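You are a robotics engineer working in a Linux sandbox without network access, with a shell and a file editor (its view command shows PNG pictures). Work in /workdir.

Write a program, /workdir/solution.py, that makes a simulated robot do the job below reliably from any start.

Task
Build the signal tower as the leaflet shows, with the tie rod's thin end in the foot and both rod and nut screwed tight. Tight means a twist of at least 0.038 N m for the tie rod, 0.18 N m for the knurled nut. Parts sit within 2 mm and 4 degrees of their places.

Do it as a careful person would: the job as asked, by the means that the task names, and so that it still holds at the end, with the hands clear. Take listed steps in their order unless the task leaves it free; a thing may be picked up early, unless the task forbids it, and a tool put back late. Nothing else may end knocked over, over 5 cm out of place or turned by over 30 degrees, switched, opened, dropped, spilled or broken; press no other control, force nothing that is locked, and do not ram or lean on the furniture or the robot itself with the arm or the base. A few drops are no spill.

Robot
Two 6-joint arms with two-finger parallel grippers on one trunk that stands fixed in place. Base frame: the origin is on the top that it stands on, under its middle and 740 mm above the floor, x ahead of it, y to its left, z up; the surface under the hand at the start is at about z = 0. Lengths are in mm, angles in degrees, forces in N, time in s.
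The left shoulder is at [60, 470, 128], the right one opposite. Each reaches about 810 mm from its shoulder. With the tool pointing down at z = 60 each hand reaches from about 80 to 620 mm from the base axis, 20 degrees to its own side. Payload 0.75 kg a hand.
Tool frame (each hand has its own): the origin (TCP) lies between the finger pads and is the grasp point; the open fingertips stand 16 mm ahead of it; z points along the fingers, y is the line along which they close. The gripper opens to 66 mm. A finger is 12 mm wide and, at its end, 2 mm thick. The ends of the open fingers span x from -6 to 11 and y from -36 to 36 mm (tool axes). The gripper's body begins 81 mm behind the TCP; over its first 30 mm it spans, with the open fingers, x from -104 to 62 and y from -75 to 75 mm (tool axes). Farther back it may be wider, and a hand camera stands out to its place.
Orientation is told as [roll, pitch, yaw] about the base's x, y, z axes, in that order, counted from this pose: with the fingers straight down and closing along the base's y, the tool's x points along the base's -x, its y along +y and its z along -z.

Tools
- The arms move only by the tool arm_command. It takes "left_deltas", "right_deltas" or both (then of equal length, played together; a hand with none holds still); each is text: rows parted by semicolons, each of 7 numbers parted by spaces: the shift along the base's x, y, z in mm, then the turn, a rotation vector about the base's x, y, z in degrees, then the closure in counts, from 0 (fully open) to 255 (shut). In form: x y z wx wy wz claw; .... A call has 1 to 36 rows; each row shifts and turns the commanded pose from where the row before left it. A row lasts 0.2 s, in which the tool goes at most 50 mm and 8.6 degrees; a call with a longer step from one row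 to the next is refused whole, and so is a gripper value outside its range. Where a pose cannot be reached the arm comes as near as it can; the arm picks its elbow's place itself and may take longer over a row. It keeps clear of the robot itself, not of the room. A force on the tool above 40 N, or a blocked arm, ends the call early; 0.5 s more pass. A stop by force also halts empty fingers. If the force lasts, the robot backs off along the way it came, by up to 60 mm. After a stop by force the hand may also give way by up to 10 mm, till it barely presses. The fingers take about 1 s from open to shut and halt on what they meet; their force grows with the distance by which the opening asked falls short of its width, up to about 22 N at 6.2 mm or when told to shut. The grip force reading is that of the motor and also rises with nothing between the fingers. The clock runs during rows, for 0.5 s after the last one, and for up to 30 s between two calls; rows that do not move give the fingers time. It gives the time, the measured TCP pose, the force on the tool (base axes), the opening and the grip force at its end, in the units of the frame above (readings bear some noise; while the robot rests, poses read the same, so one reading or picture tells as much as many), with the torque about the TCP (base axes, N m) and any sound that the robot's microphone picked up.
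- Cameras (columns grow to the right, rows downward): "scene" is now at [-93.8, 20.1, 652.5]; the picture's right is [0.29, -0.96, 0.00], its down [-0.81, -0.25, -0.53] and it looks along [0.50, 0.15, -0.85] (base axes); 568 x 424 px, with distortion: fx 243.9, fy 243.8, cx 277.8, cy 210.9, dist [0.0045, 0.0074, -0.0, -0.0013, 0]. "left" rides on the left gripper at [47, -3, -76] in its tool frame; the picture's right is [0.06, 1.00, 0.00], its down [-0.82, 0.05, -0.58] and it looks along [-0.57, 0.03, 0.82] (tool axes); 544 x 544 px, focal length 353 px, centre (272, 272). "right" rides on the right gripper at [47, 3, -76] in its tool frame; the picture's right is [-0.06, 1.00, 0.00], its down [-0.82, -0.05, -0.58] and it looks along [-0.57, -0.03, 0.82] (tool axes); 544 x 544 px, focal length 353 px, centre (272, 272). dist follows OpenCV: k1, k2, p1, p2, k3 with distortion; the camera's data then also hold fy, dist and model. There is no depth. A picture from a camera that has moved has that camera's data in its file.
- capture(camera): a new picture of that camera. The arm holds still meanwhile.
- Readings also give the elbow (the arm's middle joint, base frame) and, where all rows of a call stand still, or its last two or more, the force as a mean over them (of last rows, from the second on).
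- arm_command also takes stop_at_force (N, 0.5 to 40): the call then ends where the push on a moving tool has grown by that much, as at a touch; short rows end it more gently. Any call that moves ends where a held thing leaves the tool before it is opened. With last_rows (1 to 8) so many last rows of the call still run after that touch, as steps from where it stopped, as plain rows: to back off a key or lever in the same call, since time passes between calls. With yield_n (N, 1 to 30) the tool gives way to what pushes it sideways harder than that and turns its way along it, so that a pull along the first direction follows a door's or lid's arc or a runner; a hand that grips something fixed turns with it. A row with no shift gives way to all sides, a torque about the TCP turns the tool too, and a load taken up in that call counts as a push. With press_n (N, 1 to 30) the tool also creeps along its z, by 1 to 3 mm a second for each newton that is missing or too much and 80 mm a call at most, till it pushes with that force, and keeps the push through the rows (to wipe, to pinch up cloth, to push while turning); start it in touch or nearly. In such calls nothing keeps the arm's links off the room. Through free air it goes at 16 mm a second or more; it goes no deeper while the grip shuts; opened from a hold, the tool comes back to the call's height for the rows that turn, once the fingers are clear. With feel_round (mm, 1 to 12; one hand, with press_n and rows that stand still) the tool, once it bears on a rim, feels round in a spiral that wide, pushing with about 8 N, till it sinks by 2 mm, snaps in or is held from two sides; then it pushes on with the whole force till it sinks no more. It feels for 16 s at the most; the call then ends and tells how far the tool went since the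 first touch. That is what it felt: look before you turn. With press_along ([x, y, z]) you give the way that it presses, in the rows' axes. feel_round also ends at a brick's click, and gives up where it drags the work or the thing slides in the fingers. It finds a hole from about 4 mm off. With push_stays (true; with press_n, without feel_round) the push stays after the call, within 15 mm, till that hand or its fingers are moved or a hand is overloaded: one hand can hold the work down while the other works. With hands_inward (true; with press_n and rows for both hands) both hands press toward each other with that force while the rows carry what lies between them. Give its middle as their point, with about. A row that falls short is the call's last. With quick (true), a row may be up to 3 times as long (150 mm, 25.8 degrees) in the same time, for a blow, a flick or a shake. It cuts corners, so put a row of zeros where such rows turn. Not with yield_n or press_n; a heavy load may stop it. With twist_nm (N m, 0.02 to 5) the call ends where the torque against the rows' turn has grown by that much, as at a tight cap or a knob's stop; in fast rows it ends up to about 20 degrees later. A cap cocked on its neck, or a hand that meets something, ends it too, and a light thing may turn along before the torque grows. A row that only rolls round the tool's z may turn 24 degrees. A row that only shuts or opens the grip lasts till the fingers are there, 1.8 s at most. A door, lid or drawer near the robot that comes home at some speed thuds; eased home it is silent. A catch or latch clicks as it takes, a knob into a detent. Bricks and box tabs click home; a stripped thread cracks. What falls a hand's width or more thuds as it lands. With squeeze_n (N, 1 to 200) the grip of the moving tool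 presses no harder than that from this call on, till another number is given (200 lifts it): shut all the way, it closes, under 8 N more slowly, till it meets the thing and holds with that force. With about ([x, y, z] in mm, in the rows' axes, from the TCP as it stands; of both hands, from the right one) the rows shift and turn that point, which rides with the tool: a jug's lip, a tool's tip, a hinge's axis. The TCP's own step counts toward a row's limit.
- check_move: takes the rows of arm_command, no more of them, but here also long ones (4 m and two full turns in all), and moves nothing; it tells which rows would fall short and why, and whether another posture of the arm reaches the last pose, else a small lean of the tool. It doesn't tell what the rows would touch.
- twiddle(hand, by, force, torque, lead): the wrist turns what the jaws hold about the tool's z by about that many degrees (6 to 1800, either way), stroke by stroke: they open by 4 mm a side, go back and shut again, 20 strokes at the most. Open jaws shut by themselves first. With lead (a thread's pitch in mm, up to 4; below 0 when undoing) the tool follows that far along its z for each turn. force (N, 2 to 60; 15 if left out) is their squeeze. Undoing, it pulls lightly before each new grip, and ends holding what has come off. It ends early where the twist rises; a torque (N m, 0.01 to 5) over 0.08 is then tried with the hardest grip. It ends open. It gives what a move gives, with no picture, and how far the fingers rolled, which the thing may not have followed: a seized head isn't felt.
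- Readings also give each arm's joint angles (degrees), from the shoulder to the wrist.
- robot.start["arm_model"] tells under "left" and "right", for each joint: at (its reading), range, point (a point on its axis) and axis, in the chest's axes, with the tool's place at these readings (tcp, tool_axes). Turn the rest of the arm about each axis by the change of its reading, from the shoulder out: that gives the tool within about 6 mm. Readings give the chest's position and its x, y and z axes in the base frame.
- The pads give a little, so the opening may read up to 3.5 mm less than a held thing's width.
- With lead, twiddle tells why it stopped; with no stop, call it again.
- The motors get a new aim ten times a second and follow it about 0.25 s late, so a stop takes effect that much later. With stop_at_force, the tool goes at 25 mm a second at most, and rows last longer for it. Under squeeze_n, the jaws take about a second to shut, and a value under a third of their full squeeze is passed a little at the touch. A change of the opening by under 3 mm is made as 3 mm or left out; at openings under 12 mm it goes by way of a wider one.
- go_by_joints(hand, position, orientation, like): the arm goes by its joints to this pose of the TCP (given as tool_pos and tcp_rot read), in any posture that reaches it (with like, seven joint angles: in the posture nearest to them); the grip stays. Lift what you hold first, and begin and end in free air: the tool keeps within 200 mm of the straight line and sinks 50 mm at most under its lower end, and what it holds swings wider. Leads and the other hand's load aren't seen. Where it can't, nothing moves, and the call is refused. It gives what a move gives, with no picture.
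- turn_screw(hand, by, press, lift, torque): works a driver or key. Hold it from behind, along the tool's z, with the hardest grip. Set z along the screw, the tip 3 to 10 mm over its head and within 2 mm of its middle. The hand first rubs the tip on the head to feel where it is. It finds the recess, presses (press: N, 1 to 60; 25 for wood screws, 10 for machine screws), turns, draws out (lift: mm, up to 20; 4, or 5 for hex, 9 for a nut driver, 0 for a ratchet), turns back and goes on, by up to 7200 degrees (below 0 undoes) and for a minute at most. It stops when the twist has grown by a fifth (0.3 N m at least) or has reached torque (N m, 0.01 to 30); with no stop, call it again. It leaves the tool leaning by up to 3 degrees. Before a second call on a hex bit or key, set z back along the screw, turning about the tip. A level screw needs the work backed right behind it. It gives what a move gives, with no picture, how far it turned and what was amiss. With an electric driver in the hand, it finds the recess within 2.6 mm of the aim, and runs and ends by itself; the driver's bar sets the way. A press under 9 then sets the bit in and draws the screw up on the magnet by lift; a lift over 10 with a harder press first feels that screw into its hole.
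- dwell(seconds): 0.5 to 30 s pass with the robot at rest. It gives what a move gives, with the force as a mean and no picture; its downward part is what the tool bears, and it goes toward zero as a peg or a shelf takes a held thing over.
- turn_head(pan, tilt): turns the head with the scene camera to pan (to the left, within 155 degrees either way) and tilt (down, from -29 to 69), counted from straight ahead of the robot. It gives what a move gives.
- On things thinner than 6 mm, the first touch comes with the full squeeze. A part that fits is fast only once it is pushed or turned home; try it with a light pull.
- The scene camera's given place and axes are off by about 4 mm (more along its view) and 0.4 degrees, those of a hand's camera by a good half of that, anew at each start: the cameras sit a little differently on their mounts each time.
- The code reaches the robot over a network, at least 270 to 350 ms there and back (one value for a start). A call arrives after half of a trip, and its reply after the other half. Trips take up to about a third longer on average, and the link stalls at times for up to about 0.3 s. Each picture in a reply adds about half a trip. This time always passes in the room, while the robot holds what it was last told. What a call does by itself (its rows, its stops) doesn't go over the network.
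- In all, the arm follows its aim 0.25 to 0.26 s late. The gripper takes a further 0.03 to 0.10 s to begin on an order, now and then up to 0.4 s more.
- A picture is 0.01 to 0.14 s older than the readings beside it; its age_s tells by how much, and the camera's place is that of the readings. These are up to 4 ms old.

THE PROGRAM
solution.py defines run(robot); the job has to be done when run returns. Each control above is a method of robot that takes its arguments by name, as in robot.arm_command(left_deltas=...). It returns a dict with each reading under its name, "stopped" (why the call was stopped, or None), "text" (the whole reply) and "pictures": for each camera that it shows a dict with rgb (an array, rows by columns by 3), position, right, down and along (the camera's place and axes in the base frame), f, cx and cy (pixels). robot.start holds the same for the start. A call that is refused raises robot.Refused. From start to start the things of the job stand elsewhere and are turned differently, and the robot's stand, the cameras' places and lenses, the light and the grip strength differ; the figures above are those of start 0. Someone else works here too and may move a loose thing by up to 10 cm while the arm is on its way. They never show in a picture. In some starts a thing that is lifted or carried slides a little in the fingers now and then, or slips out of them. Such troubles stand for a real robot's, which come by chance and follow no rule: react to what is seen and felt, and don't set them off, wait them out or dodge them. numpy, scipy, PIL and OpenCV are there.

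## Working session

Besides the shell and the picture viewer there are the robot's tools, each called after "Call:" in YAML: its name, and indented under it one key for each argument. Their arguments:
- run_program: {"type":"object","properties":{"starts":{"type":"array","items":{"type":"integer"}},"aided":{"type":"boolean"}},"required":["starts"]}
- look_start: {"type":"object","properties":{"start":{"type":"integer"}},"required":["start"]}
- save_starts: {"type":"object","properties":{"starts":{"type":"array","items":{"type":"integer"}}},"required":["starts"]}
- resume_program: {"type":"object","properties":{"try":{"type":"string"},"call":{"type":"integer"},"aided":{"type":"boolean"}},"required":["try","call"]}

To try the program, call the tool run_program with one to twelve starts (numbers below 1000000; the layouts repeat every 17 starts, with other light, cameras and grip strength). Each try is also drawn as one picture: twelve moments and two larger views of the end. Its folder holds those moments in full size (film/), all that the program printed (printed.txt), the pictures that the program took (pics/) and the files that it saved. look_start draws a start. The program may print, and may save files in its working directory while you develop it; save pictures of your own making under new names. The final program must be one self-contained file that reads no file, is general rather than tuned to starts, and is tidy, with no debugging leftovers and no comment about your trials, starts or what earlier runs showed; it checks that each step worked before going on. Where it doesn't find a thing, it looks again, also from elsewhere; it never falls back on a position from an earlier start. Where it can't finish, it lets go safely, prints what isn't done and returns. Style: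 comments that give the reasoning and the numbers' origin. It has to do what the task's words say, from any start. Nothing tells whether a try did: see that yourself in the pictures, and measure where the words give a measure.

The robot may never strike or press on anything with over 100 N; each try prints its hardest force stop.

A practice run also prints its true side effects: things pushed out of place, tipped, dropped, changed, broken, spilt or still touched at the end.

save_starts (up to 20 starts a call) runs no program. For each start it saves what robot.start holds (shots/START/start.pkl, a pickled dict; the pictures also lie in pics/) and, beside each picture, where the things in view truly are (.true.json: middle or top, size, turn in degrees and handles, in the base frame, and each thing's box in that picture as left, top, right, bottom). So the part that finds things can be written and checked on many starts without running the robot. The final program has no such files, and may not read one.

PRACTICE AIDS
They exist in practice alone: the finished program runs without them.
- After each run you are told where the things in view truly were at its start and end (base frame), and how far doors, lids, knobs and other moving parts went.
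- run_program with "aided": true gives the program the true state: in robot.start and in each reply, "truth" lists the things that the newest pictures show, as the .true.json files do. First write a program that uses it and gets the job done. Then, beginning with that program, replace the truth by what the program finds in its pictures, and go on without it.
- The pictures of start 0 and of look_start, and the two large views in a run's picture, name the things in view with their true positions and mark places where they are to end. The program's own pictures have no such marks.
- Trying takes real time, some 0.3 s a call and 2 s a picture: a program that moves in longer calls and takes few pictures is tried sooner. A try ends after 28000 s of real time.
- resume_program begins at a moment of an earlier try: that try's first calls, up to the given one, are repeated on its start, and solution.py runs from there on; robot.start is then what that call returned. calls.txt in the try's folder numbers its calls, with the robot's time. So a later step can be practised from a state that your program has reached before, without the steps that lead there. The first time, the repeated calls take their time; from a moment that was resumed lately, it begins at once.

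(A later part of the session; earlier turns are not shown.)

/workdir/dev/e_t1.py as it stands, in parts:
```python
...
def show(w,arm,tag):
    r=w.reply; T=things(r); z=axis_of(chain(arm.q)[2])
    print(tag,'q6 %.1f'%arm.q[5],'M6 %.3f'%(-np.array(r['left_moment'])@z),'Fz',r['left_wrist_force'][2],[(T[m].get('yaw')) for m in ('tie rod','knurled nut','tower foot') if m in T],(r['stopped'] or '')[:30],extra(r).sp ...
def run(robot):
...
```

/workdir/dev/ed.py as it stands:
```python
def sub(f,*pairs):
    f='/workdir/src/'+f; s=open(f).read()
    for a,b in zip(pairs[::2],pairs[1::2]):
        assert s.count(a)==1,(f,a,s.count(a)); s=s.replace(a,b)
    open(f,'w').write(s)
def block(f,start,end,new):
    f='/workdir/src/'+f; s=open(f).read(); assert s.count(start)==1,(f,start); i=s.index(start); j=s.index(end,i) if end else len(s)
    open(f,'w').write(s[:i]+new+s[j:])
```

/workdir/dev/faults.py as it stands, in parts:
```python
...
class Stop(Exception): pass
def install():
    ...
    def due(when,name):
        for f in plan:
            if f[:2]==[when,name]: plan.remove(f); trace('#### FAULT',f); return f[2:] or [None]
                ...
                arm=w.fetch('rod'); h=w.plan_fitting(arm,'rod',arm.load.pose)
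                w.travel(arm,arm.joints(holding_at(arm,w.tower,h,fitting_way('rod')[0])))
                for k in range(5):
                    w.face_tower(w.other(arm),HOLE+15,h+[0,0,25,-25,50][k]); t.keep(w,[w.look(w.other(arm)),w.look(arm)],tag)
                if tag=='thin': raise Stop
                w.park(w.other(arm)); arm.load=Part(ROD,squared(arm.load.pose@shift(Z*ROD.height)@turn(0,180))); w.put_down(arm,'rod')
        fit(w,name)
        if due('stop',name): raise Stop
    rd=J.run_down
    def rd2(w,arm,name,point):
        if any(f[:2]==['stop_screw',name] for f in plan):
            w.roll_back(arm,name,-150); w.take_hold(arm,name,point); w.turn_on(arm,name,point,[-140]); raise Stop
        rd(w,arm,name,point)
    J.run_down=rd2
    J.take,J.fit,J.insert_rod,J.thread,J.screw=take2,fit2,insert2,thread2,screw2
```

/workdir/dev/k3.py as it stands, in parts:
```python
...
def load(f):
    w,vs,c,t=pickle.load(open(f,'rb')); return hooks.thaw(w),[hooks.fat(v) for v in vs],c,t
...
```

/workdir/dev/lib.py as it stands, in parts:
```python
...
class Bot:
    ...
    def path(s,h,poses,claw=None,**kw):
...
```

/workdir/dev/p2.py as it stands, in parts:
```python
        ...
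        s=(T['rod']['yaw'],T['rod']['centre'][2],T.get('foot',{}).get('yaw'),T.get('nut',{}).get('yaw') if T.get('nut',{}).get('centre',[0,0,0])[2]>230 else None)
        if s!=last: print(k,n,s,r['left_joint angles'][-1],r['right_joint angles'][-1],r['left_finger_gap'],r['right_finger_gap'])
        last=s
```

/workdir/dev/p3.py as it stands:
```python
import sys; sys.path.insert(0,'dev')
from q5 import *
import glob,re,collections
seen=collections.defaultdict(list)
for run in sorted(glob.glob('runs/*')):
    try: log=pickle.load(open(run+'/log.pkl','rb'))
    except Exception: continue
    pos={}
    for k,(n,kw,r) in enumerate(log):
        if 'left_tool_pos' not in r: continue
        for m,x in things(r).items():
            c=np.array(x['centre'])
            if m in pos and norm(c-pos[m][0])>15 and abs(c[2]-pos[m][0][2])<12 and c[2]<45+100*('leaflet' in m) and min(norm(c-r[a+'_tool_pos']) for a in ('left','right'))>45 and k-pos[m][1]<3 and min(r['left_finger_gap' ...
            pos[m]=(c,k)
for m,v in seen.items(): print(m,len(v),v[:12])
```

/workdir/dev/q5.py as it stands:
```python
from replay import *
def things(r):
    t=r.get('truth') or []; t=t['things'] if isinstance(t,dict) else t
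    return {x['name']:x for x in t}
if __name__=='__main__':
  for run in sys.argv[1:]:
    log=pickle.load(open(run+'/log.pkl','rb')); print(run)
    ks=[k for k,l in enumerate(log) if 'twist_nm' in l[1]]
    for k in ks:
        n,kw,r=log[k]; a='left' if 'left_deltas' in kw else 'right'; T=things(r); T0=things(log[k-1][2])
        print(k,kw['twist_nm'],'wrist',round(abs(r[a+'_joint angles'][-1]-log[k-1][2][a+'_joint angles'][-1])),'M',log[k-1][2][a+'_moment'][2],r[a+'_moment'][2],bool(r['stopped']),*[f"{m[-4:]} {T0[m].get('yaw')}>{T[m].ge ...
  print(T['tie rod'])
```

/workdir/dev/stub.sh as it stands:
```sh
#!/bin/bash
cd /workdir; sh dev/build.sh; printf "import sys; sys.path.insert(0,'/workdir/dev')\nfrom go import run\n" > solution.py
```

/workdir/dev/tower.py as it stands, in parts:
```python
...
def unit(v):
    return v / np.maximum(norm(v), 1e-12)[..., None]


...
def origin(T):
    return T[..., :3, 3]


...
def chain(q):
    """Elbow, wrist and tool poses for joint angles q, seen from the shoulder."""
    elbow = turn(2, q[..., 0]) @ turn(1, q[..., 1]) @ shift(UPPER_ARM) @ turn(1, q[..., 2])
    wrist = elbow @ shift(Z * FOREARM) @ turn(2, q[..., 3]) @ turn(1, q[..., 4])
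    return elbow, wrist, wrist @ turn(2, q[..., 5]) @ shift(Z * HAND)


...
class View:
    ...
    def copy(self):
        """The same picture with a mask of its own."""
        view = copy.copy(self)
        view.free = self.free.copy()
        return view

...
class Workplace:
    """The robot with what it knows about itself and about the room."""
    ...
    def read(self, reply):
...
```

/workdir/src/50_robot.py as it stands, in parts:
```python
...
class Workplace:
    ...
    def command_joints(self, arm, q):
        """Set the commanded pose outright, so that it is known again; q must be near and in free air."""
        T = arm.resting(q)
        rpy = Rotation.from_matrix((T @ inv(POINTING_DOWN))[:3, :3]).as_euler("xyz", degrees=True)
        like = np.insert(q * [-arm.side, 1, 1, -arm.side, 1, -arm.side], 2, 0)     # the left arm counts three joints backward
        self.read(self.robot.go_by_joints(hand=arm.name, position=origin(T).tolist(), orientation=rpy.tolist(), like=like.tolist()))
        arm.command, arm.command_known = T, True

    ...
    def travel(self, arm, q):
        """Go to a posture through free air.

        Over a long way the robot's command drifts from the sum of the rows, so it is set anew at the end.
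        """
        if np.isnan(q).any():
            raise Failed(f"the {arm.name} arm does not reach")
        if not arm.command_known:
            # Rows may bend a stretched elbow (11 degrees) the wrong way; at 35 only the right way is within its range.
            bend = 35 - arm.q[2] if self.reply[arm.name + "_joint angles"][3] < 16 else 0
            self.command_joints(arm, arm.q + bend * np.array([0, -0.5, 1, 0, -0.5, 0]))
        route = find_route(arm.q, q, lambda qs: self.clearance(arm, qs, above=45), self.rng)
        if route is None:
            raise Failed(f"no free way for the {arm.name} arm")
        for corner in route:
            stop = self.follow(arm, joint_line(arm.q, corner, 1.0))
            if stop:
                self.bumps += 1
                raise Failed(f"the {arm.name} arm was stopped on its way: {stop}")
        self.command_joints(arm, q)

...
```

```bash
cd /workdir/dev; cat > p4.py <<'E'
import pickle,numpy as np,sys
for run in sys.argv[2:]:
  log=pickle.load(open('../runs/'+run+'/log.pkl','rb')); print(run)
  for k,(n,kw,r) in enumerate(log[:int(sys.argv[1])]):
        print(k,n,{a:(np.round(v,1).tolist() if isinstance(v,list) else v if 'deltas' not in a else len(v.split(';'))) for a,v in kw.items()})
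        a='left'
        if a+'_tool_pos' in r: print('    ',a,r[a+'_tool_pos'],r[a+'_tcp_rot'],r[a+'_joint angles'],r[a+'_wrist_force'],r['time_s'], r['text'].split('\n')[-1][:150] if k else '')
E
python3 p4.py 6 052_start27; python3 p4.py 3 052_start113 052_start29; cd ..; sed -i 's/for k,(n,kw,r) in enumerate(log):/for k,(n,kw,r) in enumerate(l for l in log if len(l)==3):/' dev/p3.py; python3 dev/p3.py 2>&1 | cut -c1-420
```

```text
052_start27
0 start {}
     left [350.8, 34.5, 225.7] [1.0, 0.7, -0.4] [56.3, 49.7, 0.0, 10.7, 0.0, 120.9, 55.8] [0.1, -0.1, 0.0] 0.0 
1 go_by_joints {'hand': 'left', 'position': [343.4, 45.6, 235.4], 'orientation': [-0.6, -0.4, -0.4], 'like': [56.3, 37.5, 0.0, 35.0, 0.0, 108.7, 55.9]}
     left [346.5, 41.1, 228.7] [1.9, 1.3, -0.4] [56.3, 53.5, 0.0, 2.1, 0.0, 126.7, 55.8] [3.4, -4.7, 4.5] 1.7 head pan, tilt: [3.8, 68.8]
2 arm_command {'left_deltas': 15}
     left [517.6, 300.9, 318.4] [-6.1, -3.7, 36.8] [20.2, 42.4, 0.0, 3.9, 0.4, 126.6, 57.0] [-5.0, 1.8, -1.0] 5.2 stopped in row 14 (left hand): the force on the tool passed its limit at 40 N (the readings are from after the stop); the commanded pose is now the me
3 go_by_joints {'hand': 'left', 'position': [505.4, 305.3, 324.3], 'orientation': [-7.6, -4.6, 36.9], 'like': [20.2, 26.9, 0.0, 35.0, 0.3, 110.9, 56.9]}
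     left [514.1, 300.7, 321.5] [-5.8, -3.5, 36.5] [20.3, 41.5, 0.0, 5.0, 0.4, 126.8, 56.8] [-1.7, 0.7, -1.3] 7.2 stops so far: 1, the hardest at 40 N
4 arm_command {'left_deltas': 3}
     left [487.5, 292.2, 333.4] [-4.5, -0.9, 33.9] [21.8, 32.0, 0.0, 20.8, 2.2, 123.0, 56.9] [5.3, -1.6, 3.4] 8.9 stops so far: 1, the hardest at 40 N
5 arm_command {'left_deltas': 15}
     left [355.8, 444.4, 237.1] [-16.6, -10.7, 53.6] [5.0, -24.5, 0.0, 114.6, -0.1, 70.3, 57.0] [3.3, -0.6, 2.0] 12.8 stops so far: 1, the hardest at 40 N
052_start113
0 start {}
     left [288.5, 25.5, 261.7] [1.6, 0.8, -0.4] [62.8, 45.1, 0.0, 11.7, 0.0, 124.9, 62.3] [0.3, -1.4, -1.1] 0.0 
1 go_by_joints {'hand': 'left', 'position': [282.2, 37.8, 269.3], 'orientation': [-0.0, -0.1, -0.4], 'like': [62.8, 33.5, 0.0, 35.0, -0.0, 113.3, 62.4]}
     left [284.3, 33.7, 252.2] [2.0, 1.0, -0.4] [62.8, 34.7, 0.0, 33.6, 0.0, 114.0, 62.4] [5.0, -8.4, 3.5] 1.7 head pan, tilt: [8.4, 67.6]
2 arm_command {'left_deltas': 14}
     left [354.0, 444.3, 237.7] [-17.6, -8.9, 58.8] [4.9, -24.9, 0.0, 114.7, 0.1, 70.5, 62.3] [2.1, -1.6, 1.4] 5.3 head pan, tilt: [8.4, 67.6]
052_start29
0 start {}
     left [288.0, -0.5, 225.9] [1.2, 0.6, -0.5] [64.1, 47.7, 0.0, 14.5, 0.1, 119.1, 63.6] [0.3, -0.9, 0.3] 0.0 
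1 go_by_joints {'hand': 'left', 'position': [282.3, 11.2, 235.6], 'orientation': [-0.5, -0.3, -0.5], 'like': [64.1, 37.5, 0.0, 35.0, 0.0, 108.9, 63.6]}
     left [283.7, 8.7, 216.8] [1.6, 0.8, -0.4] [64.1, 38.3, 0.0, 34.2, 0.1, 109.3, 63.6] [4.3, -9.1, 3.3] 1.7 head pan, tilt: [-9.9, 68.8]
2 arm_command {'left_deltas': 14}
     left [355.1, 445.0, 236.6] [-17.8, -8.5, 59.9] [4.7, -24.6, 0.0, 114.8, 0.2, 70.2, 63.3] [2.9, -0.7, 1.8] 5.4 head pan, tilt: [-9.9, 68.8]
orange lamp tier 4 [('032_start25', 264, 21), ('032_start25', 265, 35), ('036_start45', 322, 91), ('050_start113', 353, 97)]
blue lamp tier 6 [('038_start34', 265, 54), ('038_start34', 266, 45), ('045_start82', 298, 79), ('045_start82', 299, 16), ('048_start96', 82, 66), ('048_start97', 88, 39)]
buzzer 3 [('038_start47', 195, 76), ('039_start50', 203, 55), ('041_start65', 296, 67)]
knurled nut 1 [('039_start58', 397, 60)]
tower cover 2 [('041_start55', 396, 27), ('041_start55', 397, 45)]
white lamp tier 1 [('047_start87', 106, 62)]
green lamp tier 4 [('050_start107', 326, 1723), ('050_start107', 327, 640), ('050_start107', 328, 551), ('050_start107', 329, 18)]
```

```bash
cd /workdir; python3 - <<'E'
import sys; sys.path.insert(0,'dev')
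from ed import sub
sub('50_robot.py',
'''            # Rows may bend a stretched elbow (11 degrees) the wrong way; at 35 only the right way is within its range.
            bend = 35 - arm.q[2] if self.reply[arm.name + "_joint angles"][3] < 16 else 0
            self.command_joints(arm, arm.q + bend * np.array([0, -0.5, 1, 0, -0.5, 0]))
''',
'''            # Rows may bend a stretched elbow (11 degrees) the wrong way, into its limit. So the hand is first
            # drawn in by some 80 mm, at the same height, which only the right way allows.
            stretched = self.reply[arm.name + "_joint angles"][3] < 16
            self.command_joints(arm, arm.q + stretched * np.array([0, -35, 60, 0, -25, 0]))
''')
sub('../dev/faults.py',"    rd=J.run_down\n","    cal=J.calibrate\n    def cal2(w,arm):\n        if due('stop','calibrate'): raise Stop\n        return cal(w,arm)\n    J.calibrate=cal2\n    rd=J.run_down\n")
E
cat > dev/faults.json <<'E'
{"27": [["stop","calibrate"]], "113": [["stop","calibrate"]], "29": [["stop","calibrate"]]}
E
sh dev/stub.sh
```

```text
(no output)
```

Call:
run_program:
  starts: [27,113,29]
  aided: true

```text
start 27: the program ran to its end; ended at 19 s after 10 calls; force stops 1, the hardest at 40 N; side effects: none; picture: runs/053_start27/film.png
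truly, at the start (base frame, mm): buzzer middle [55.0, -220.0, 22.0], turned 26.0 degrees; white lamp tier middle [324.0, 30.0, 26.0], turned -46.0 degrees; blue lamp tier middle [264.0, -75.0, 26.0], turned 101.0 degrees; green lamp tier middle [53.0, 136.0, 21.0], turned -146.0 degrees; orange lamp tier middle [289.0, 333.0, 26.0], turned -77.0 degrees; red lamp tier middle [15.0, 227.0, 17.0], turned -113.0 degrees; tower cover middle [75.0, -103.0, 19.0], turned -23.0 degrees; tie rod middle [316.0, -158.0, 25.0], turned 0.0 degrees; knurled nut middle [234.0, -331.0, 8.0], turned 75.0 degrees; signal tower leaflet middle [473.0, -31.0, 133.0], turned -90.0 degrees; tower kit board middle [210.0, 20.0, 13.0], turned -90.0 degrees; tower foot middle [165.0, 20.0, 36.0], turned -90.0 degrees
truly, at the end (base frame, mm): buzzer middle [55.0, -220.0, 22.0], turned 26.0 degrees; white lamp tier middle [324.0, 30.0, 26.0], turned -46.0 degrees; blue lamp tier middle [264.0, -75.0, 26.0], turned 101.0 degrees; green lamp tier middle [53.0, 136.0, 21.0], turned -146.0 degrees; orange lamp tier middle [289.0, 333.0, 26.0], turned -77.0 degrees; red lamp tier middle [15.0, 227.0, 17.0], turned -113.0 degrees; tower cover middle [75.0, -103.0, 19.0], turned -23.0 degrees; tie rod middle [316.0, -158.0, 25.0], turned 0.0 degrees; knurled nut middle [234.0, -331.0, 8.0], turned 75.0 degrees
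Trying again: the left arm was stopped on its way: stopped in row 15 (left hand): the force on the tool passed its limit at 40 N (the readings are from after the stop); the commanded pose is now the measured one.
FAILED Stop()

start 113: the program ran to its end; ended at 12 s after 8 calls; force stops 0; side effects: none; picture: runs/053_start113/film.png
truly, at the start (base frame, mm): buzzer middle [189.0, -280.0, 26.0], turned -32.0 degrees; white lamp tier middle [325.0, 188.0, 26.0], turned -174.0 degrees; blue lamp tier middle [362.0, -169.0, 26.0], turned 76.0 degrees; green lamp tier middle [198.0, 194.0, 26.0], turned -47.0 degrees; orange lamp tier middle [288.0, 307.0, 21.0], turned 12.0 degrees; red lamp tier middle [241.0, 100.0, 26.0], turned -113.0 degrees; tower cover middle [161.0, 94.0, 16.0], turned -111.0 degrees; tie rod middle [416.0, -208.0, 25.0], turned 0.0 degrees; knurled nut middle [268.0, -338.0, 17.0], turned -119.0 degrees; tower foot middle [265.0, -30.0, 36.0], turned -90.0 degrees; tower kit board middle [310.0, -30.0, 13.0], turned -90.0 degrees; signal tower leaflet middle [567.0, -30.0, 133.0], turned -90.0 degrees
truly, at the end (base frame, mm): buzzer middle [189.0, -280.0, 26.0], turned -32.0 degrees; white lamp tier middle [325.0, 188.0, 26.0], turned -174.0 degrees; blue lamp tier middle [362.0, -169.0, 26.0], turned 76.0 degrees; green lamp tier middle [198.0, 194.0, 26.0], turned -47.0 degrees; orange lamp tier middle [288.0, 307.0, 21.0], turned 12.0 degrees; red lamp tier middle [241.0, 100.0, 26.0], turned -113.0 degrees; tower cover middle [161.0, 94.0, 16.0], turned -111.0 degrees; tie rod middle [416.0, -208.0, 25.0], turned 0.0 degrees; knurled nut middle [268.0, -338.0, 17.0], turned -119.0 degrees
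FAILED Stop()

start 29: the program ran to its end; ended at 13 s after 8 calls; force stops 0; side effects: none; picture: runs/053_start29/film.png
truly, at the start (base frame, mm): buzzer middle [106.0, -265.0, 26.0], turned 112.0 degrees; white lamp tier middle [335.0, 104.0, 26.0], turned 82.0 degrees; blue lamp tier middle [237.0, -105.0, 26.0], turned 59.0 degrees; green lamp tier middle [92.0, 240.0, 26.0], turned 12.0 degrees; orange lamp tier middle [222.0, 245.0, 26.0], turned 42.0 degrees; red lamp tier middle [80.0, 162.0, 26.0], turned -111.0 degrees; tower cover middle [154.0, -82.0, 19.0], turned -167.0 degrees; tie rod middle [316.0, -158.0, 25.0], turned 0.0 degrees; knurled nut middle [203.0, -226.0, 17.0], turned -54.0 degrees; tower kit board middle [210.0, 20.0, 13.0], turned -90.0 degrees; tower foot middle [165.0, 20.0, 36.0], turned -90.0 degrees; signal tower leaflet middle [483.0, 8.0, 133.0], turned -90.0 degrees
truly, at the end (base frame, mm): buzzer middle [106.0, -265.0, 26.0], turned 112.0 degrees; white lamp tier middle [335.0, 104.0, 26.0], turned 82.0 degrees; blue lamp tier middle [237.0, -105.0, 26.0], turned 59.0 degrees; green lamp tier middle [92.0, 240.0, 26.0], turned 12.0 degrees; orange lamp tier middle [222.0, 245.0, 26.0], turned 42.0 degrees; red lamp tier middle [80.0, 162.0, 26.0], turned -111.0 degrees; tower cover middle [154.0, -82.0, 19.0], turned -167.0 degrees; tie rod middle [316.0, -158.0, 25.0], turned 0.0 degrees; knurled nut middle [203.0, -226.0, 17.0], turned -54.0 degrees
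FAILED Stop()
```

```bash
cd /workdir/dev; python3 p4.py 4 053_start27 053_start113 053_start29
```

```text
053_start27
0 start {}
     left [350.8, 34.5, 225.7] [1.0, 0.7, -0.4] [56.3, 49.7, 0.0, 10.7, 0.0, 120.9, 55.8] [0.1, -0.1, 0.0] 0.0 
1 go_by_joints {'hand': 'left', 'position': [297.0, 115.0, 238.1], 'orientation': [-0.4, -0.2, -0.4], 'like': [56.3, 14.4, 0.0, 71.2, 0.0, 95.6, 55.9]}
     left [345.1, 43.4, 241.7] [0.7, 0.4, -0.4] [56.3, 52.0, 0.0, 2.1, 0.0, 126.8, 55.8] [3.3, -4.5, 4.5] 2.4 head pan, tilt: [3.8, 68.8]
2 arm_command {'left_deltas': 16}
     left [519.6, 307.3, 321.5] [-6.9, -4.1, 37.1] [19.3, 43.1, 0.0, 1.7, 0.6, 127.2, 56.5] [-3.4, 0.0, -0.1] 6.3 stopped in row 15 (left hand): the force on the tool passed its limit at 40 N (the readings are from after the stop); the commanded pose is now the me
3 go_by_joints {'hand': 'left', 'position': [412.3, 344.7, 294.8], 'orientation': [-8.1, -4.8, 37.4], 'like': [19.3, -1.4, 0.0, 81.0, 0.5, 92.5, 56.4]}
     left [414.9, 342.8, 286.1] [-6.8, -4.0, 37.1] [19.5, -1.0, 0.0, 80.5, 0.5, 92.6, 56.3] [4.4, -1.7, 2.4] 9.1 stops so far: 1, the hardest at 40 N
053_start113
0 start {}
     left [288.5, 25.5, 261.7] [1.6, 0.8, -0.4] [62.8, 45.1, 0.0, 11.7, 0.0, 124.9, 62.3] [0.3, -1.4, -1.1] 0.0 
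1 go_by_joints {'hand': 'left', 'position': [244.1, 112.0, 266.3], 'orientation': [0.2, 0.1, -0.4], 'like': [62.8, 10.4, 0.0, 71.2, -0.0, 100.2, 62.4]}
     left [245.4, 109.1, 255.2] [1.7, 0.9, -0.3] [62.8, 10.9, 0.0, 70.7, 0.1, 100.3, 62.4] [3.0, -4.8, 2.1] 2.4 head pan, tilt: [8.4, 67.6]
2 arm_command {'left_deltas': 11}
     left [353.9, 443.5, 237.9] [-17.7, -9.3, 58.5] [5.3, -25.0, 0.0, 114.9, -0.2, 70.2, 62.3] [2.1, -1.3, 1.4] 5.4 head pan, tilt: [8.4, 67.6]
3 go_by_joints {'hand': 'left', 'position': [355.6, 444.1, 243.5], 'orientation': [-18.8, -9.6, 59.0], 'like': [5.0, -25.0, 0.0, 115.0, -0.0, 70.0, 62.4]}
     left [353.5, 444.3, 237.7] [-17.7, -9.5, 58.6] [5.3, -25.2, 0.0, 115.1, -0.3, 70.1, 62.4] [-0.4, 0.9, -0.1] 6.4 head pan, tilt: [8.4, 67.6]
053_start29
0 start {}
     left [288.0, -0.5, 225.9] [1.2, 0.6, -0.5] [64.1, 47.7, 0.0, 14.5, 0.1, 119.1, 63.6] [0.3, -0.9, 0.3] 0.0 
1 go_by_joints {'hand': 'left', 'position': [243.0, 92.3, 233.4], 'orientation': [-0.3, -0.1, -0.5], 'like': [64.1, 12.8, 0.0, 74.3, 0.0, 94.2, 63.6]}
     left [245.0, 90.9, 221.1] [1.5, 0.8, -0.4] [64.0, 13.5, 0.0, 73.6, 0.1, 94.6, 63.5] [2.6, -5.4, 1.8] 2.4 head pan, tilt: [-9.9, 68.8]
2 arm_command {'left_deltas': 12}
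     left [353.3, 445.3, 236.6] [-17.9, -8.5, 60.4] [4.8, -25.0, 0.0, 115.1, 0.1, 70.2, 63.9] [3.0, -0.6, 1.8] 5.7 head pan, tilt: [-9.9, 68.8]
3 go_by_joints {'hand': 'left', 'position': [355.6, 444.1, 243.5], 'orientation': [-19.0, -9.2, 60.2], 'like': [5.0, -25.0, 0.0, 115.0, -0.0, 70.0, 63.6]}
     left [354.1, 445.6, 236.9] [-18.0, -8.7, 60.5] [4.8, -25.1, 0.0, 115.1, -0.1, 70.0, 63.8] [0.4, 0.5, 0.4] 6.7 head pan, tilt: [-9.9, 68.8]
```

```bash
cd /workdir; cat > solution.py <<'E'
import sys; sys.path.insert(0,'/workdir/dev')
import os
from tower import *
def run(robot):
    w=Workplace(robot); a=w.arms[0]
    def show(tag,r):
        w.read(r); print(tag,r['left_tool_pos'],r['left_joint angles'],r['left_wrist_force'],r['stopped'])
    show('start',robot.start)
    wrist=origin(chain(a.q)[1]); u=unit(wrist)
    def rows(steps): return ';'.join('%.3f %.3f %.3f 0 0 0 0'%tuple(u*s) for s in steps)
    for name,steps in (('in',[-5,-10,-20,-20]),('out2',[2,-5,-10,-20,-20]),('out5',[5,0,-5,-10,-20,-20]),('out10',[10,0,0,-10,-20,-20,-20]),('jump',[-45,-20]),('out10jump',[10,0,-45,-20]),('out20slow',[5]*4+[-3]*8+[-20,-20])):
        r=robot.check_move(left_deltas=rows(steps)); print(name,r['text'][:400].replace('\n',' | '))
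    show('out',robot.arm_command(left_deltas=rows([3,3,0])))
    show('back',robot.arm_command(left_deltas=rows([-3,-3,-3,-3])))
    show('back',robot.arm_command(left_deltas=rows([-3,-3])))
E
```

```text
(no output)
```

Call:
run_program:
  starts: [27]
  aided: true

```text
start 27: the program ran to its end; ended at 7 s after 10 calls; force stops 0; side effects: none; picture: runs/054_start27/film.png
truly, at the start (base frame, mm): buzzer middle [55.0, -220.0, 22.0], turned 26.0 degrees; white lamp tier middle [324.0, 30.0, 26.0], turned -46.0 degrees; blue lamp tier middle [264.0, -75.0, 26.0], turned 101.0 degrees; green lamp tier middle [53.0, 136.0, 21.0], turned -146.0 degrees; orange lamp tier middle [289.0, 333.0, 26.0], turned -77.0 degrees; red lamp tier middle [15.0, 227.0, 17.0], turned -113.0 degrees; tower cover middle [75.0, -103.0, 19.0], turned -23.0 degrees; tie rod middle [316.0, -158.0, 25.0], turned 0.0 degrees; knurled nut middle [234.0, -331.0, 8.0], turned 75.0 degrees; signal tower leaflet middle [473.0, -31.0, 133.0], turned -90.0 degrees; tower kit board middle [210.0, 20.0, 13.0], turned -90.0 degrees; tower foot middle [165.0, 20.0, 36.0], turned -90.0 degrees
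truly, at the end (base frame, mm): buzzer middle [55.0, -220.0, 22.0], turned 26.0 degrees; white lamp tier middle [324.0, 30.0, 26.0], turned -46.0 degrees; blue lamp tier middle [264.0, -75.0, 26.0], turned 101.0 degrees; green lamp tier middle [53.0, 136.0, 21.0], turned -146.0 degrees; orange lamp tier middle [289.0, 333.0, 26.0], turned -77.0 degrees; red lamp tier middle [15.0, 227.0, 17.0], turned -113.0 degrees; tower cover middle [75.0, -103.0, 19.0], turned -23.0 degrees; tie rod middle [316.0, -158.0, 25.0], turned 0.0 degrees; knurled nut middle [234.0, -331.0, 8.0], turned 75.0 degrees; signal tower leaflet middle [473.0, -31.0, 133.0], turned -90.0 degrees; tower kit board middle [210.0, 20.0, 13.0], turned -90.0 degrees; tower foot middle [165.0, 20.0, 36.0], turned -90.0 degrees
start [350.8, 34.5, 225.7] [56.3, 49.7, 0.0, 10.7, 0.0, 120.9, 55.8] [0.1, -0.1, 0.0] None
in every row is in reach
out2 every row is in reach
out5 left hand would fall short: row 1 (row 1: the arm is stretched; short by 5.0 mm and 0.0 degrees; another posture of the arm reaches the last pose)
out10 left hand would fall short: row 1 (row 1: the arm is stretched; short by 10.0 mm and 0.0 degrees; another posture of the arm reaches the last pose)
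jump every row is in reach
out10jump left hand would fall short: row 1 (row 1: the arm is stretched; short by 10.0 mm and 0.0 degrees; another posture of the arm reaches the last pose)
out20slow left hand would fall short: row 1, 2, 3, 4 (row 1: the arm is stretched; short by 5.0 mm and 0.0 degrees; another posture of the arm reaches the last pose)
out [351.5, 33.7, 218.7] [56.3, 50.6, 0.0, 10.3, 0.0, 121.1, 55.8] [0.3, -0.1, -2.2] None
back [348.2, 38.6, 227.7] [56.3, 53.6, 0.0, 2.1, 0.0, 126.0, 55.8] [2.2, -5.8, 4.4] None
back [348.2, 38.6, 227.7] [56.2, 53.6, 0.0, 2.0, 0.0, 126.0, 55.8] [2.4, -3.8, 4.7] None
```

```bash
cd /workdir; cat > solution.py <<'E'
import sys; sys.path.insert(0,'/workdir/dev')
import os
from tower import *
def run(robot):
    w=Workplace(robot); a=w.arms[0]
    def show(tag,r):
        w.read(r); print(tag,r['time_s'],r['left_tool_pos'],r['left_joint angles'],r['left_wrist_force'],r['stopped'])
    show('start',robot.start); q0=a.q.copy()
    for trial in range(4):
        for k in range(4):
            if w.reply['left_joint angles'][3]<16:
                w.command_joints(a,a.q+np.array([0,-35,60,0,-25,0])); show('bend',w.reply)
        # back to the stretched pose and a little beyond, to see which side it ends on
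        q=q0.copy(); q[1]-=trial*3
        w.command_joints(a,q+np.array([0,0.3,-0.6,0,0.3,0])); show('stretch',w.reply)
        u=unit(origin(chain(a.q)[1]))
        show('out',robot.arm_command(left_deltas=';'.join('%.3f %.3f %.3f 0 0 0 0'%tuple(u*s) for s in [2+trial*3,0,-2-trial*3])))
E
```

```text
(no output)
```

Call:
run_program:
  starts: [27]
  aided: true

```text
start 27: the program ran to its end; ended at 37 s after 24 calls; force stops 0; side effects: none; picture: runs/055_start27/film.png
truly, at the start (base frame, mm): buzzer middle [55.0, -220.0, 22.0], turned 26.0 degrees; white lamp tier middle [324.0, 30.0, 26.0], turned -46.0 degrees; blue lamp tier middle [264.0, -75.0, 26.0], turned 101.0 degrees; green lamp tier middle [53.0, 136.0, 21.0], turned -146.0 degrees; orange lamp tier middle [289.0, 333.0, 26.0], turned -77.0 degrees; red lamp tier middle [15.0, 227.0, 17.0], turned -113.0 degrees; tower cover middle [75.0, -103.0, 19.0], turned -23.0 degrees; tie rod middle [316.0, -158.0, 25.0], turned 0.0 degrees; knurled nut middle [234.0, -331.0, 8.0], turned 75.0 degrees; signal tower leaflet middle [473.0, -31.0, 133.0], turned -90.0 degrees; tower kit board middle [210.0, 20.0, 13.0], turned -90.0 degrees; tower foot middle [165.0, 20.0, 36.0], turned -90.0 degrees
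truly, at the end (base frame, mm): buzzer middle [55.0, -220.0, 22.0], turned 26.0 degrees; white lamp tier middle [324.0, 30.0, 26.0], turned -46.0 degrees; blue lamp tier middle [264.0, -75.0, 26.0], turned 101.0 degrees; green lamp tier middle [53.0, 136.0, 21.0], turned -146.0 degrees; orange lamp tier middle [289.0, 333.0, 26.0], turned -77.0 degrees; red lamp tier middle [15.0, 227.0, 17.0], turned -113.0 degrees; tower cover middle [75.0, -103.0, 19.0], turned -23.0 degrees; tie rod middle [316.0, -158.0, 25.0], turned 0.0 degrees; knurled nut middle [234.0, -331.0, 8.0], turned 75.0 degrees; signal tower leaflet middle [473.0, -31.0, 133.0], turned -90.0 degrees; tower kit board middle [210.0, 20.0, 13.0], turned -90.0 degrees; tower foot middle [165.0, 20.0, 36.0], turned -90.0 degrees
start 0.0 [350.8, 34.5, 225.7] [56.3, 49.7, 0.0, 10.7, 0.0, 120.9, 55.8] [0.1, -0.1, 0.0] None
bend 2.1 [345.4, 42.9, 239.0] [56.3, 52.3, 0.0, 2.1, 0.0, 126.8, 55.8] [3.5, -4.4, 4.6] None
bend 3.4 [345.4, 42.9, 239.0] [56.3, 52.4, 0.0, 2.0, 0.0, 126.8, 55.8] [2.2, -4.5, 4.5] None
bend 4.5 [345.4, 42.8, 239.0] [56.3, 52.4, 0.0, 2.0, 0.0, 126.8, 55.8] [3.0, -4.4, 3.8] None
bend 5.6 [345.4, 42.8, 239.0] [56.3, 52.4, 0.0, 1.9, 0.0, 126.8, 55.8] [2.9, -3.5, 3.7] None
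stretch 8.0 [351.8, 33.8, 221.3] [56.3, 51.3, 0.0, 8.3, -0.1, 122.0, 55.8] [-0.4, 1.2, -3.4] None
out 9.8 [351.7, 33.8, 221.6] [56.3, 51.2, 0.0, 8.4, -0.1, 121.9, 55.8] [-0.8, 0.7, -2.4] None
bend 12.2 [345.0, 43.3, 243.2] [56.3, 51.9, 0.0, 2.0, 0.0, 126.8, 55.8] [3.7, -4.5, 4.1] None
bend 13.5 [345.0, 43.3, 243.2] [56.3, 51.9, 0.0, 2.0, 0.0, 126.8, 55.8] [3.3, -4.4, 4.1] None
bend 14.6 [345.0, 43.2, 243.2] [56.3, 51.9, 0.0, 2.0, 0.0, 126.8, 55.8] [2.5, -4.5, 4.0] None
bend 15.7 [345.0, 43.2, 243.2] [56.3, 51.9, 0.0, 1.9, 0.0, 126.8, 55.8] [2.5, -3.9, 4.3] None
stretch 18.1 [348.6, 38.6, 248.3] [56.3, 47.8, 0.0, 9.4, -0.1, 121.5, 55.8] [-0.2, 0.1, -2.2] None
out 19.1 [348.5, 38.7, 248.4] [56.3, 47.8, 0.0, 9.5, -0.1, 121.5, 55.8] [0.0, 0.2, -2.8] None
bend 21.4 [341.8, 48.6, 266.7] [56.3, 49.2, 0.0, 2.0, -0.1, 126.8, 55.8] [3.7, -4.8, 4.4] None
bend 22.6 [341.8, 48.5, 266.7] [56.3, 49.3, 0.0, 2.0, -0.1, 126.8, 55.8] [2.5, -3.5, 4.8] None
bend 23.6 [341.9, 48.5, 266.7] [56.3, 49.3, 0.0, 2.0, -0.1, 126.8, 55.8] [1.9, -4.2, 4.5] None
bend 24.7 [341.9, 48.5, 266.7] [56.3, 49.3, 0.0, 1.9, -0.1, 126.8, 55.8] [3.4, -3.4, 4.3] None
stretch 27.0 [343.8, 44.4, 275.3] [56.3, 44.5, 0.0, 10.0, 0.1, 121.3, 55.8] [-0.2, 0.0, -2.2] None
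out 28.1 [343.7, 44.5, 275.5] [56.3, 44.5, 0.0, 10.0, 0.1, 121.3, 55.8] [0.2, -0.4, -1.8] None
bend 30.4 [336.9, 54.6, 292.4] [56.3, 46.3, 0.0, 2.0, 0.1, 126.8, 55.8] [2.2, -3.7, 4.7] None
bend 31.6 [336.9, 54.6, 292.4] [56.3, 46.4, 0.0, 2.0, 0.1, 126.8, 55.8] [2.5, -3.5, 4.7] None
bend 32.8 [337.0, 54.6, 292.4] [56.3, 46.4, 0.0, 1.9, 0.1, 126.8, 55.8] [1.9, -4.2, 4.6] None
bend 33.8 [337.0, 54.5, 292.4] [56.3, 46.4, 0.0, 1.9, 0.1, 126.8, 55.8] [3.0, -3.9, 3.4] None
stretch 36.1 [339.2, 51.6, 302.5] [56.3, 41.7, 0.0, 9.4, 0.1, 121.6, 55.8] [0.2, 0.0, -2.5] None
out 37.3 [339.1, 51.6, 302.2] [56.3, 41.5, 0.0, 9.8, 0.1, 121.4, 55.8] [0.5, -0.4, -2.4] None
```

```bash
cd /workdir; python3 - <<'E'
import pickle
for run,ks in (('051_start27',(3,4)),('052_start27',(3,4))):
    log=pickle.load(open('runs/'+run+'/log.pkl','rb'))
    for k in ks: print(run,k,log[k][1]); print('   ',log[k][2]['text'].split('head pan')[-1][:400].replace('\n',' | '))
log=pickle.load(open('runs/053_start27/log.pkl','rb'))
for k in (1,3): print(log[k][2]['text'].split('chest axes')[-1][:600].replace('\n',' | '), [x for x in log[k][2] if 'left' not in x and 'right' not in x])
E
cat > solution.py <<'E'
import sys; sys.path.insert(0,'/workdir/dev')
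import os
from tower import *
def run(robot):
    w=Workplace(robot); a=w.arms[0]
    def show(tag,r):
        w.read(r); print(tag,r['time_s'],r['left_tool_pos'],r['left_joint angles'],r['left_wrist_force'],r['stopped'])
    show('start',robot.start); q0=a.q.copy()
    u=unit(origin(chain(a.q)[1]))
    def rows(steps): return ';'.join('%.3f %.3f %.3f 0 0 0 0'%tuple(u*s) for s in steps)
    for out in (10,20,30,45,45,30,20,10,45,45):
        show('out %d'%out,robot.arm_command(left_deltas=rows([out,0])))
        show('   in',robot.arm_command(left_deltas=rows([-out/2,-out/2,-3])))
        if w.reply['left_joint angles'][3]>14: print('FLIPPED')
        show('   home',robot.arm_command(left_deltas=rows([3])))
E
```

```text
051_start27 3 {'hand': 'left', 'position': [514.1437031787682, 303.22396746118955, 332.4707740581339], 'orientation': [-8.070349258215728, -4.868008617754252, 36.509680027104125], 'like': [19.989222720920278, 33.84914180841025, 0.0, 20.856101599036712, 0.475676563122584, 117.6437069087601, 56.4131416212423]}
    , tilt: [3.8, 68.8] | stops so far: 1, the hardest at 40 N
051_start27 4 {'left_deltas': '-11.6571 -4.7872 8.3060 -0.2161 0.6045 -1.1784 0;-13.3207 -4.6822 2.3532 -0.0622 1.7920 -1.3578 0;-5.4384 -1.7296 0.8911 -0.0191 0.7178 -0.5416 0'}
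    , tilt: [3.8, 68.8] | stops so far: 1, the hardest at 40 N
052_start27 3 {'hand': 'left', 'position': [505.4073008375331, 305.31323589554245, 324.30470243037496], 'orientation': [-7.5751246470075895, -4.626062751128692, 36.937204165793304], 'like': [20.1851278168054, 26.92391602478199, 0.0, 35.0, 0.2680942796256399, 110.94886123870292, 56.93244918879736]}
    , tilt: [3.8, 68.8] | stops so far: 1, the hardest at 40 N
052_start27 4 {'left_deltas': '-6.3448 -6.1586 17.8354 -0.1090 0.7506 -1.1558 0;-13.1494 -4.6247 2.4412 -0.0472 1.7994 -1.3656 0;-5.3686 -1.7076 0.9262 -0.0130 0.7208 -0.5447 0'}
    , tilt: [3.8, 68.8] | stops so far: 1, the hardest at 40 N
: [[1.0, 0.0, 0.0], [0.0, 1.0, 0.0], [0.0, 0.0, 1.0]] | head pan, tilt: [3.8, 68.8] ['stopped', 'text', 'time_s', 'chest position', 'chest axes', 'head pan, tilt', 'truth', 'pictures']
: [[1.0, 0.0, 0.0], [0.0, 1.0, 0.0], [0.0, 0.0, 1.0]] | head pan, tilt: [3.8, 68.8] | stops so far: 1, the hardest at 40 N ['stopped', 'text', 'time_s', 'chest position', 'chest axes', 'head pan, tilt', 'stops so far', 'truth', 'pictures']
```

Call:
run_program:
  starts: [27]
  aided: true

```text
start 27: the program ran to its end; ended at 39 s after 30 calls; force stops 0; side effects: none; picture: runs/056_start27/film.png
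truly, at the start (base frame, mm): buzzer middle [55.0, -220.0, 22.0], turned 26.0 degrees; white lamp tier middle [324.0, 30.0, 26.0], turned -46.0 degrees; blue lamp tier middle [264.0, -75.0, 26.0], turned 101.0 degrees; green lamp tier middle [53.0, 136.0, 21.0], turned -146.0 degrees; orange lamp tier middle [289.0, 333.0, 26.0], turned -77.0 degrees; red lamp tier middle [15.0, 227.0, 17.0], turned -113.0 degrees; tower cover middle [75.0, -103.0, 19.0], turned -23.0 degrees; tie rod middle [316.0, -158.0, 25.0], turned 0.0 degrees; knurled nut middle [234.0, -331.0, 8.0], turned 75.0 degrees; signal tower leaflet middle [473.0, -31.0, 133.0], turned -90.0 degrees; tower kit board middle [210.0, 20.0, 13.0], turned -90.0 degrees; tower foot middle [165.0, 20.0, 36.0], turned -90.0 degrees
truly, at the end (base frame, mm): buzzer middle [55.0, -220.0, 22.0], turned 26.0 degrees; white lamp tier middle [324.0, 30.0, 26.0], turned -46.0 degrees; blue lamp tier middle [264.0, -75.0, 26.0], turned 101.0 degrees; green lamp tier middle [53.0, 136.0, 21.0], turned -146.0 degrees; orange lamp tier middle [289.0, 333.0, 26.0], turned -77.0 degrees; red lamp tier middle [15.0, 227.0, 17.0], turned -113.0 degrees; tower cover middle [75.0, -103.0, 19.0], turned -23.0 degrees; tie rod middle [316.0, -158.0, 25.0], turned 0.0 degrees; knurled nut middle [234.0, -331.0, 8.0], turned 75.0 degrees; signal tower leaflet middle [473.0, -31.0, 133.0], turned -90.0 degrees; tower kit board middle [210.0, 20.0, 13.0], turned -90.0 degrees; tower foot middle [165.0, 20.0, 36.0], turned -90.0 degrees
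0.5, 225.8] [56.3, 53.8, 0.0, 2.1, 0.0, 126.7, 55.8] [3.4, -5.1, 5.2] None
   home 7.3 [347.0, 40.4, 225.8] [56.3, 53.8, 0.0, 2.0, 0.0, 126.8, 55.8] [2.2, -4.5, 5.0] None
out 30 8.7 [351.8, 33.4, 217.8] [56.3, 53.1, 0.0, 5.4, 0.0, 123.3, 55.8] [-2.4, 3.2, -5.1] None
   in 10.2 [349.7, 36.5, 228.0] [56.3, 53.6, 0.0, 2.1, 0.0, 125.2, 55.8] [3.3, -4.7, 4.7] None
   home 11.2 [349.7, 36.4, 228.0] [56.3, 53.6, 0.0, 2.1, 0.0, 125.2, 55.8] [3.2, -4.5, 4.3] None
out 45 12.7 [351.8, 33.0, 217.8] [56.3, 52.5, 0.0, 6.6, -0.1, 122.7, 55.8] [-1.8, 2.5, -4.3] None
   in 14.2 [346.9, 40.6, 226.0] [56.3, 53.8, 0.0, 2.1, -0.1, 126.8, 55.8] [2.0, -4.7, 4.7] None
   home 15.3 [347.0, 40.5, 226.0] [56.3, 53.8, 0.0, 2.0, -0.1, 126.8, 55.8] [3.5, -4.4, 4.5] None
out 45 16.9 [351.6, 33.3, 217.8] [56.3, 53.7, 0.0, 4.0, -0.1, 123.9, 55.8] [-2.4, 4.1, -4.5] None
   in 18.6 [346.7, 40.6, 226.9] [56.3, 53.7, 0.0, 2.1, -0.1, 126.8, 55.8] [3.5, -4.8, 3.6] None
   home 19.7 [346.6, 40.5, 226.9] [56.3, 53.7, 0.0, 2.0, -0.1, 126.8, 55.8] [3.4, -4.5, 4.6] None
out 30 20.9 [346.6, 40.5, 226.9] [56.3, 53.7, 0.0, 2.0, -0.1, 126.8, 55.8] [2.4, -4.0, 3.8] None
   in 22.4 [346.6, 40.4, 226.9] [56.3, 53.7, 0.0, 1.9, -0.1, 126.8, 55.8] [3.2, -3.4, 3.7] None
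   home 23.5 [346.6, 40.4, 226.9] [56.3, 53.8, 0.0, 1.9, -0.1, 126.8, 55.8] [3.7, -4.1, 3.8] None
out 20 24.8 [346.6, 40.4, 226.9] [56.3, 53.8, 0.0, 1.9, -0.1, 126.8, 55.8] [3.1, -3.9, 2.8] None
   in 26.3 [346.6, 40.3, 226.9] [56.3, 53.8, 0.0, 1.8, -0.1, 126.8, 55.8] [2.4, -2.4, 2.7] None
   home 27.4 [346.6, 40.3, 226.9] [56.3, 53.8, 0.0, 1.8, -0.1, 126.8, 55.8] [1.4, -2.7, 3.6] None
out 10 28.7 [346.6, 40.3, 226.8] [56.3, 53.8, 0.0, 1.8, -0.1, 126.8, 55.8] [2.1, -2.6, 3.4] None
   in 30.1 [346.6, 40.2, 226.8] [56.3, 53.8, 0.0, 1.8, -0.1, 126.8, 55.8] [0.9, -2.2, 3.4] None
   home 31.2 [346.6, 40.2, 226.8] [56.3, 53.8, 0.0, 1.8, -0.1, 126.8, 55.8] [2.0, -2.4, 3.1] None
out 45 32.7 [349.2, 36.6, 226.7] [56.3, 53.9, 0.0, 1.7, -0.1, 125.5, 55.8] [0.7, -0.9, 1.6] None
   in 33.8 [349.3, 36.5, 226.7] [56.3, 53.9, 0.0, 1.7, -0.1, 125.5, 55.8] [1.2, -1.0, 1.7] None
   home 34.8 [351.2, 33.1, 218.5] [56.3, 52.5, 0.0, 6.5, -0.1, 122.8, 55.8] [-2.0, 2.3, -3.5] None
out 45 35.9 [351.3, 33.1, 218.4] [56.3, 52.4, 0.0, 6.5, -0.1, 122.8, 55.8] [-2.0, 2.9, -4.3] None
   in 37.7 [346.5, 40.6, 227.4] [56.3, 53.6, 0.0, 2.1, -0.1, 126.8, 55.8] [3.1, -5.6, 5.4] None
   home 38.8 [346.6, 40.6, 227.4] [56.3, 53.7, 0.0, 2.0, -0.1, 126.8, 55.8] [2.8, -4.1, 4.9] None
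```

```bash
cd /workdir; cat > solution.py <<'E'
import sys; sys.path.insert(0,'/workdir/dev')
import os
from tower import *
def run(robot):
    w=Workplace(robot); a=w.arms[0]
    def show(tag,r):
        w.read(r); print(tag,r['time_s'],r['left_tool_pos'],r['left_joint angles'],r['left_wrist_force'],(r['stopped'] or '')[:40])
        return r['left_joint angles'][3]>16
    show('start',robot.start); q0=a.q.copy()
    u=unit(origin(chain(a.q)[1]))
    def rows(steps): return ';'.join('%.3f %.3f %.3f 0 0 0 0'%tuple(u*s) for s in steps)
    for k in range(3):
        if show('in',robot.arm_command(left_deltas=rows([-3,-3,-3]),stop_at_force=0.5)): return
        w.command_joints(a,a.q+np.array([0,-35,60,0,-25,0]))
        if show('bend',w.reply): return
    for q3 in (24,21,27,30):
        q=a.q+(q3-a.q[2])*np.array([0,-.5,1,0,-.5,0]); w.command_joints(a,q)
        if show('to %d'%q3,w.reply): return
        if show('   rows',robot.arm_command(left_deltas=rows([-1,-1,-1]))): return
        if show('   rows up',robot.arm_command(left_deltas='-3 4 8 0 0 0 0;-3 4 8 0 0 0 0')): return
E
```

```text
(no output)
```

Call:
run_program:
  starts: [27]
  aided: true

```text
start 27: the program ran to its end; ended at 3 s after 2 calls; force stops 0; side effects: none; picture: runs/057_start27/film.png
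truly, at the start (base frame, mm): buzzer middle [55.0, -220.0, 22.0], turned 26.0 degrees; white lamp tier middle [324.0, 30.0, 26.0], turned -46.0 degrees; blue lamp tier middle [264.0, -75.0, 26.0], turned 101.0 degrees; green lamp tier middle [53.0, 136.0, 21.0], turned -146.0 degrees; orange lamp tier middle [289.0, 333.0, 26.0], turned -77.0 degrees; red lamp tier middle [15.0, 227.0, 17.0], turned -113.0 degrees; tower cover middle [75.0, -103.0, 19.0], turned -23.0 degrees; tie rod middle [316.0, -158.0, 25.0], turned 0.0 degrees; knurled nut middle [234.0, -331.0, 8.0], turned 75.0 degrees; signal tower leaflet middle [473.0, -31.0, 133.0], turned -90.0 degrees; tower kit board middle [210.0, 20.0, 13.0], turned -90.0 degrees; tower foot middle [165.0, 20.0, 36.0], turned -90.0 degrees
truly, at the end (base frame, mm): buzzer middle [55.0, -220.0, 22.0], turned 26.0 degrees; white lamp tier middle [324.0, 30.0, 26.0], turned -46.0 degrees; blue lamp tier middle [264.0, -75.0, 26.0], turned 101.0 degrees; green lamp tier middle [53.0, 136.0, 21.0], turned -146.0 degrees; orange lamp tier middle [289.0, 333.0, 26.0], turned -77.0 degrees; red lamp tier middle [15.0, 227.0, 17.0], turned -113.0 degrees; tower cover middle [75.0, -103.0, 19.0], turned -23.0 degrees; tie rod middle [316.0, -158.0, 25.0], turned 0.0 degrees; knurled nut middle [234.0, -331.0, 8.0], turned 75.0 degrees; tower kit board middle [210.0, 20.0, 13.0], turned -90.0 degrees; tower foot middle [165.0, 20.0, 36.0], turned -90.0 degrees; signal tower leaflet middle [473.0, -31.0, 133.0], turned -90.0 degrees
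start 0.0 [350.8, 34.5, 225.7] [56.3, 49.7, 0.0, 10.7, 0.0, 120.9, 55.8] [0.1, -0.1, 0.0] 
in 1.0 [351.6, 33.9, 219.1] [56.3, 50.2, 0.0, 11.0, -0.1, 120.8, 55.8] [0.7, -0.6, -2.3] stopped in row 1 (left hand): the force 
bend 3.3 [296.9, 116.2, 217.1] [56.2, 14.6, 0.0, 72.9, -0.1, 94.5, 55.8] [3.9, -5.9, 1.6]
```

```bash
cd /workdir; cat > solution.py <<'E'
import sys; sys.path.insert(0,'/workdir/dev')
import os
from tower import *
def run(robot):
    w=Workplace(robot); a=w.arms[0]
    def show(tag,r):
        w.read(r); print(tag,r['time_s'],r['left_tool_pos'],r['left_joint angles'],r['left_wrist_force'],(r['stopped'] or '')[:20])
        return r['left_joint angles'][3]>16
    show('start',robot.start); q0=a.q.copy()
    u=unit(origin(chain(a.q)[1]))
    def rows(steps): return ';'.join('%.3f %.3f %.3f 0 0 0 0'%tuple(u*s) for s in steps)
    w.command_joints(a,a.q+np.array([0,-35,60,0,-25,0])); show('bend',w.reply)
    for k in range(4):
        if show('up',robot.arm_command(left_deltas='0 0 3 0 0 0 0;0 0 3 0 0 0 0;0 0 3 0 0 0 0;0 0 -9 0 0 0 0',stop_at_force=0.5)): return
        w.command_joints(a,a.q+np.array([0,-35,60,0,-25,0]))
        if show('bend',w.reply): return
E
```

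```text
(no output)
```

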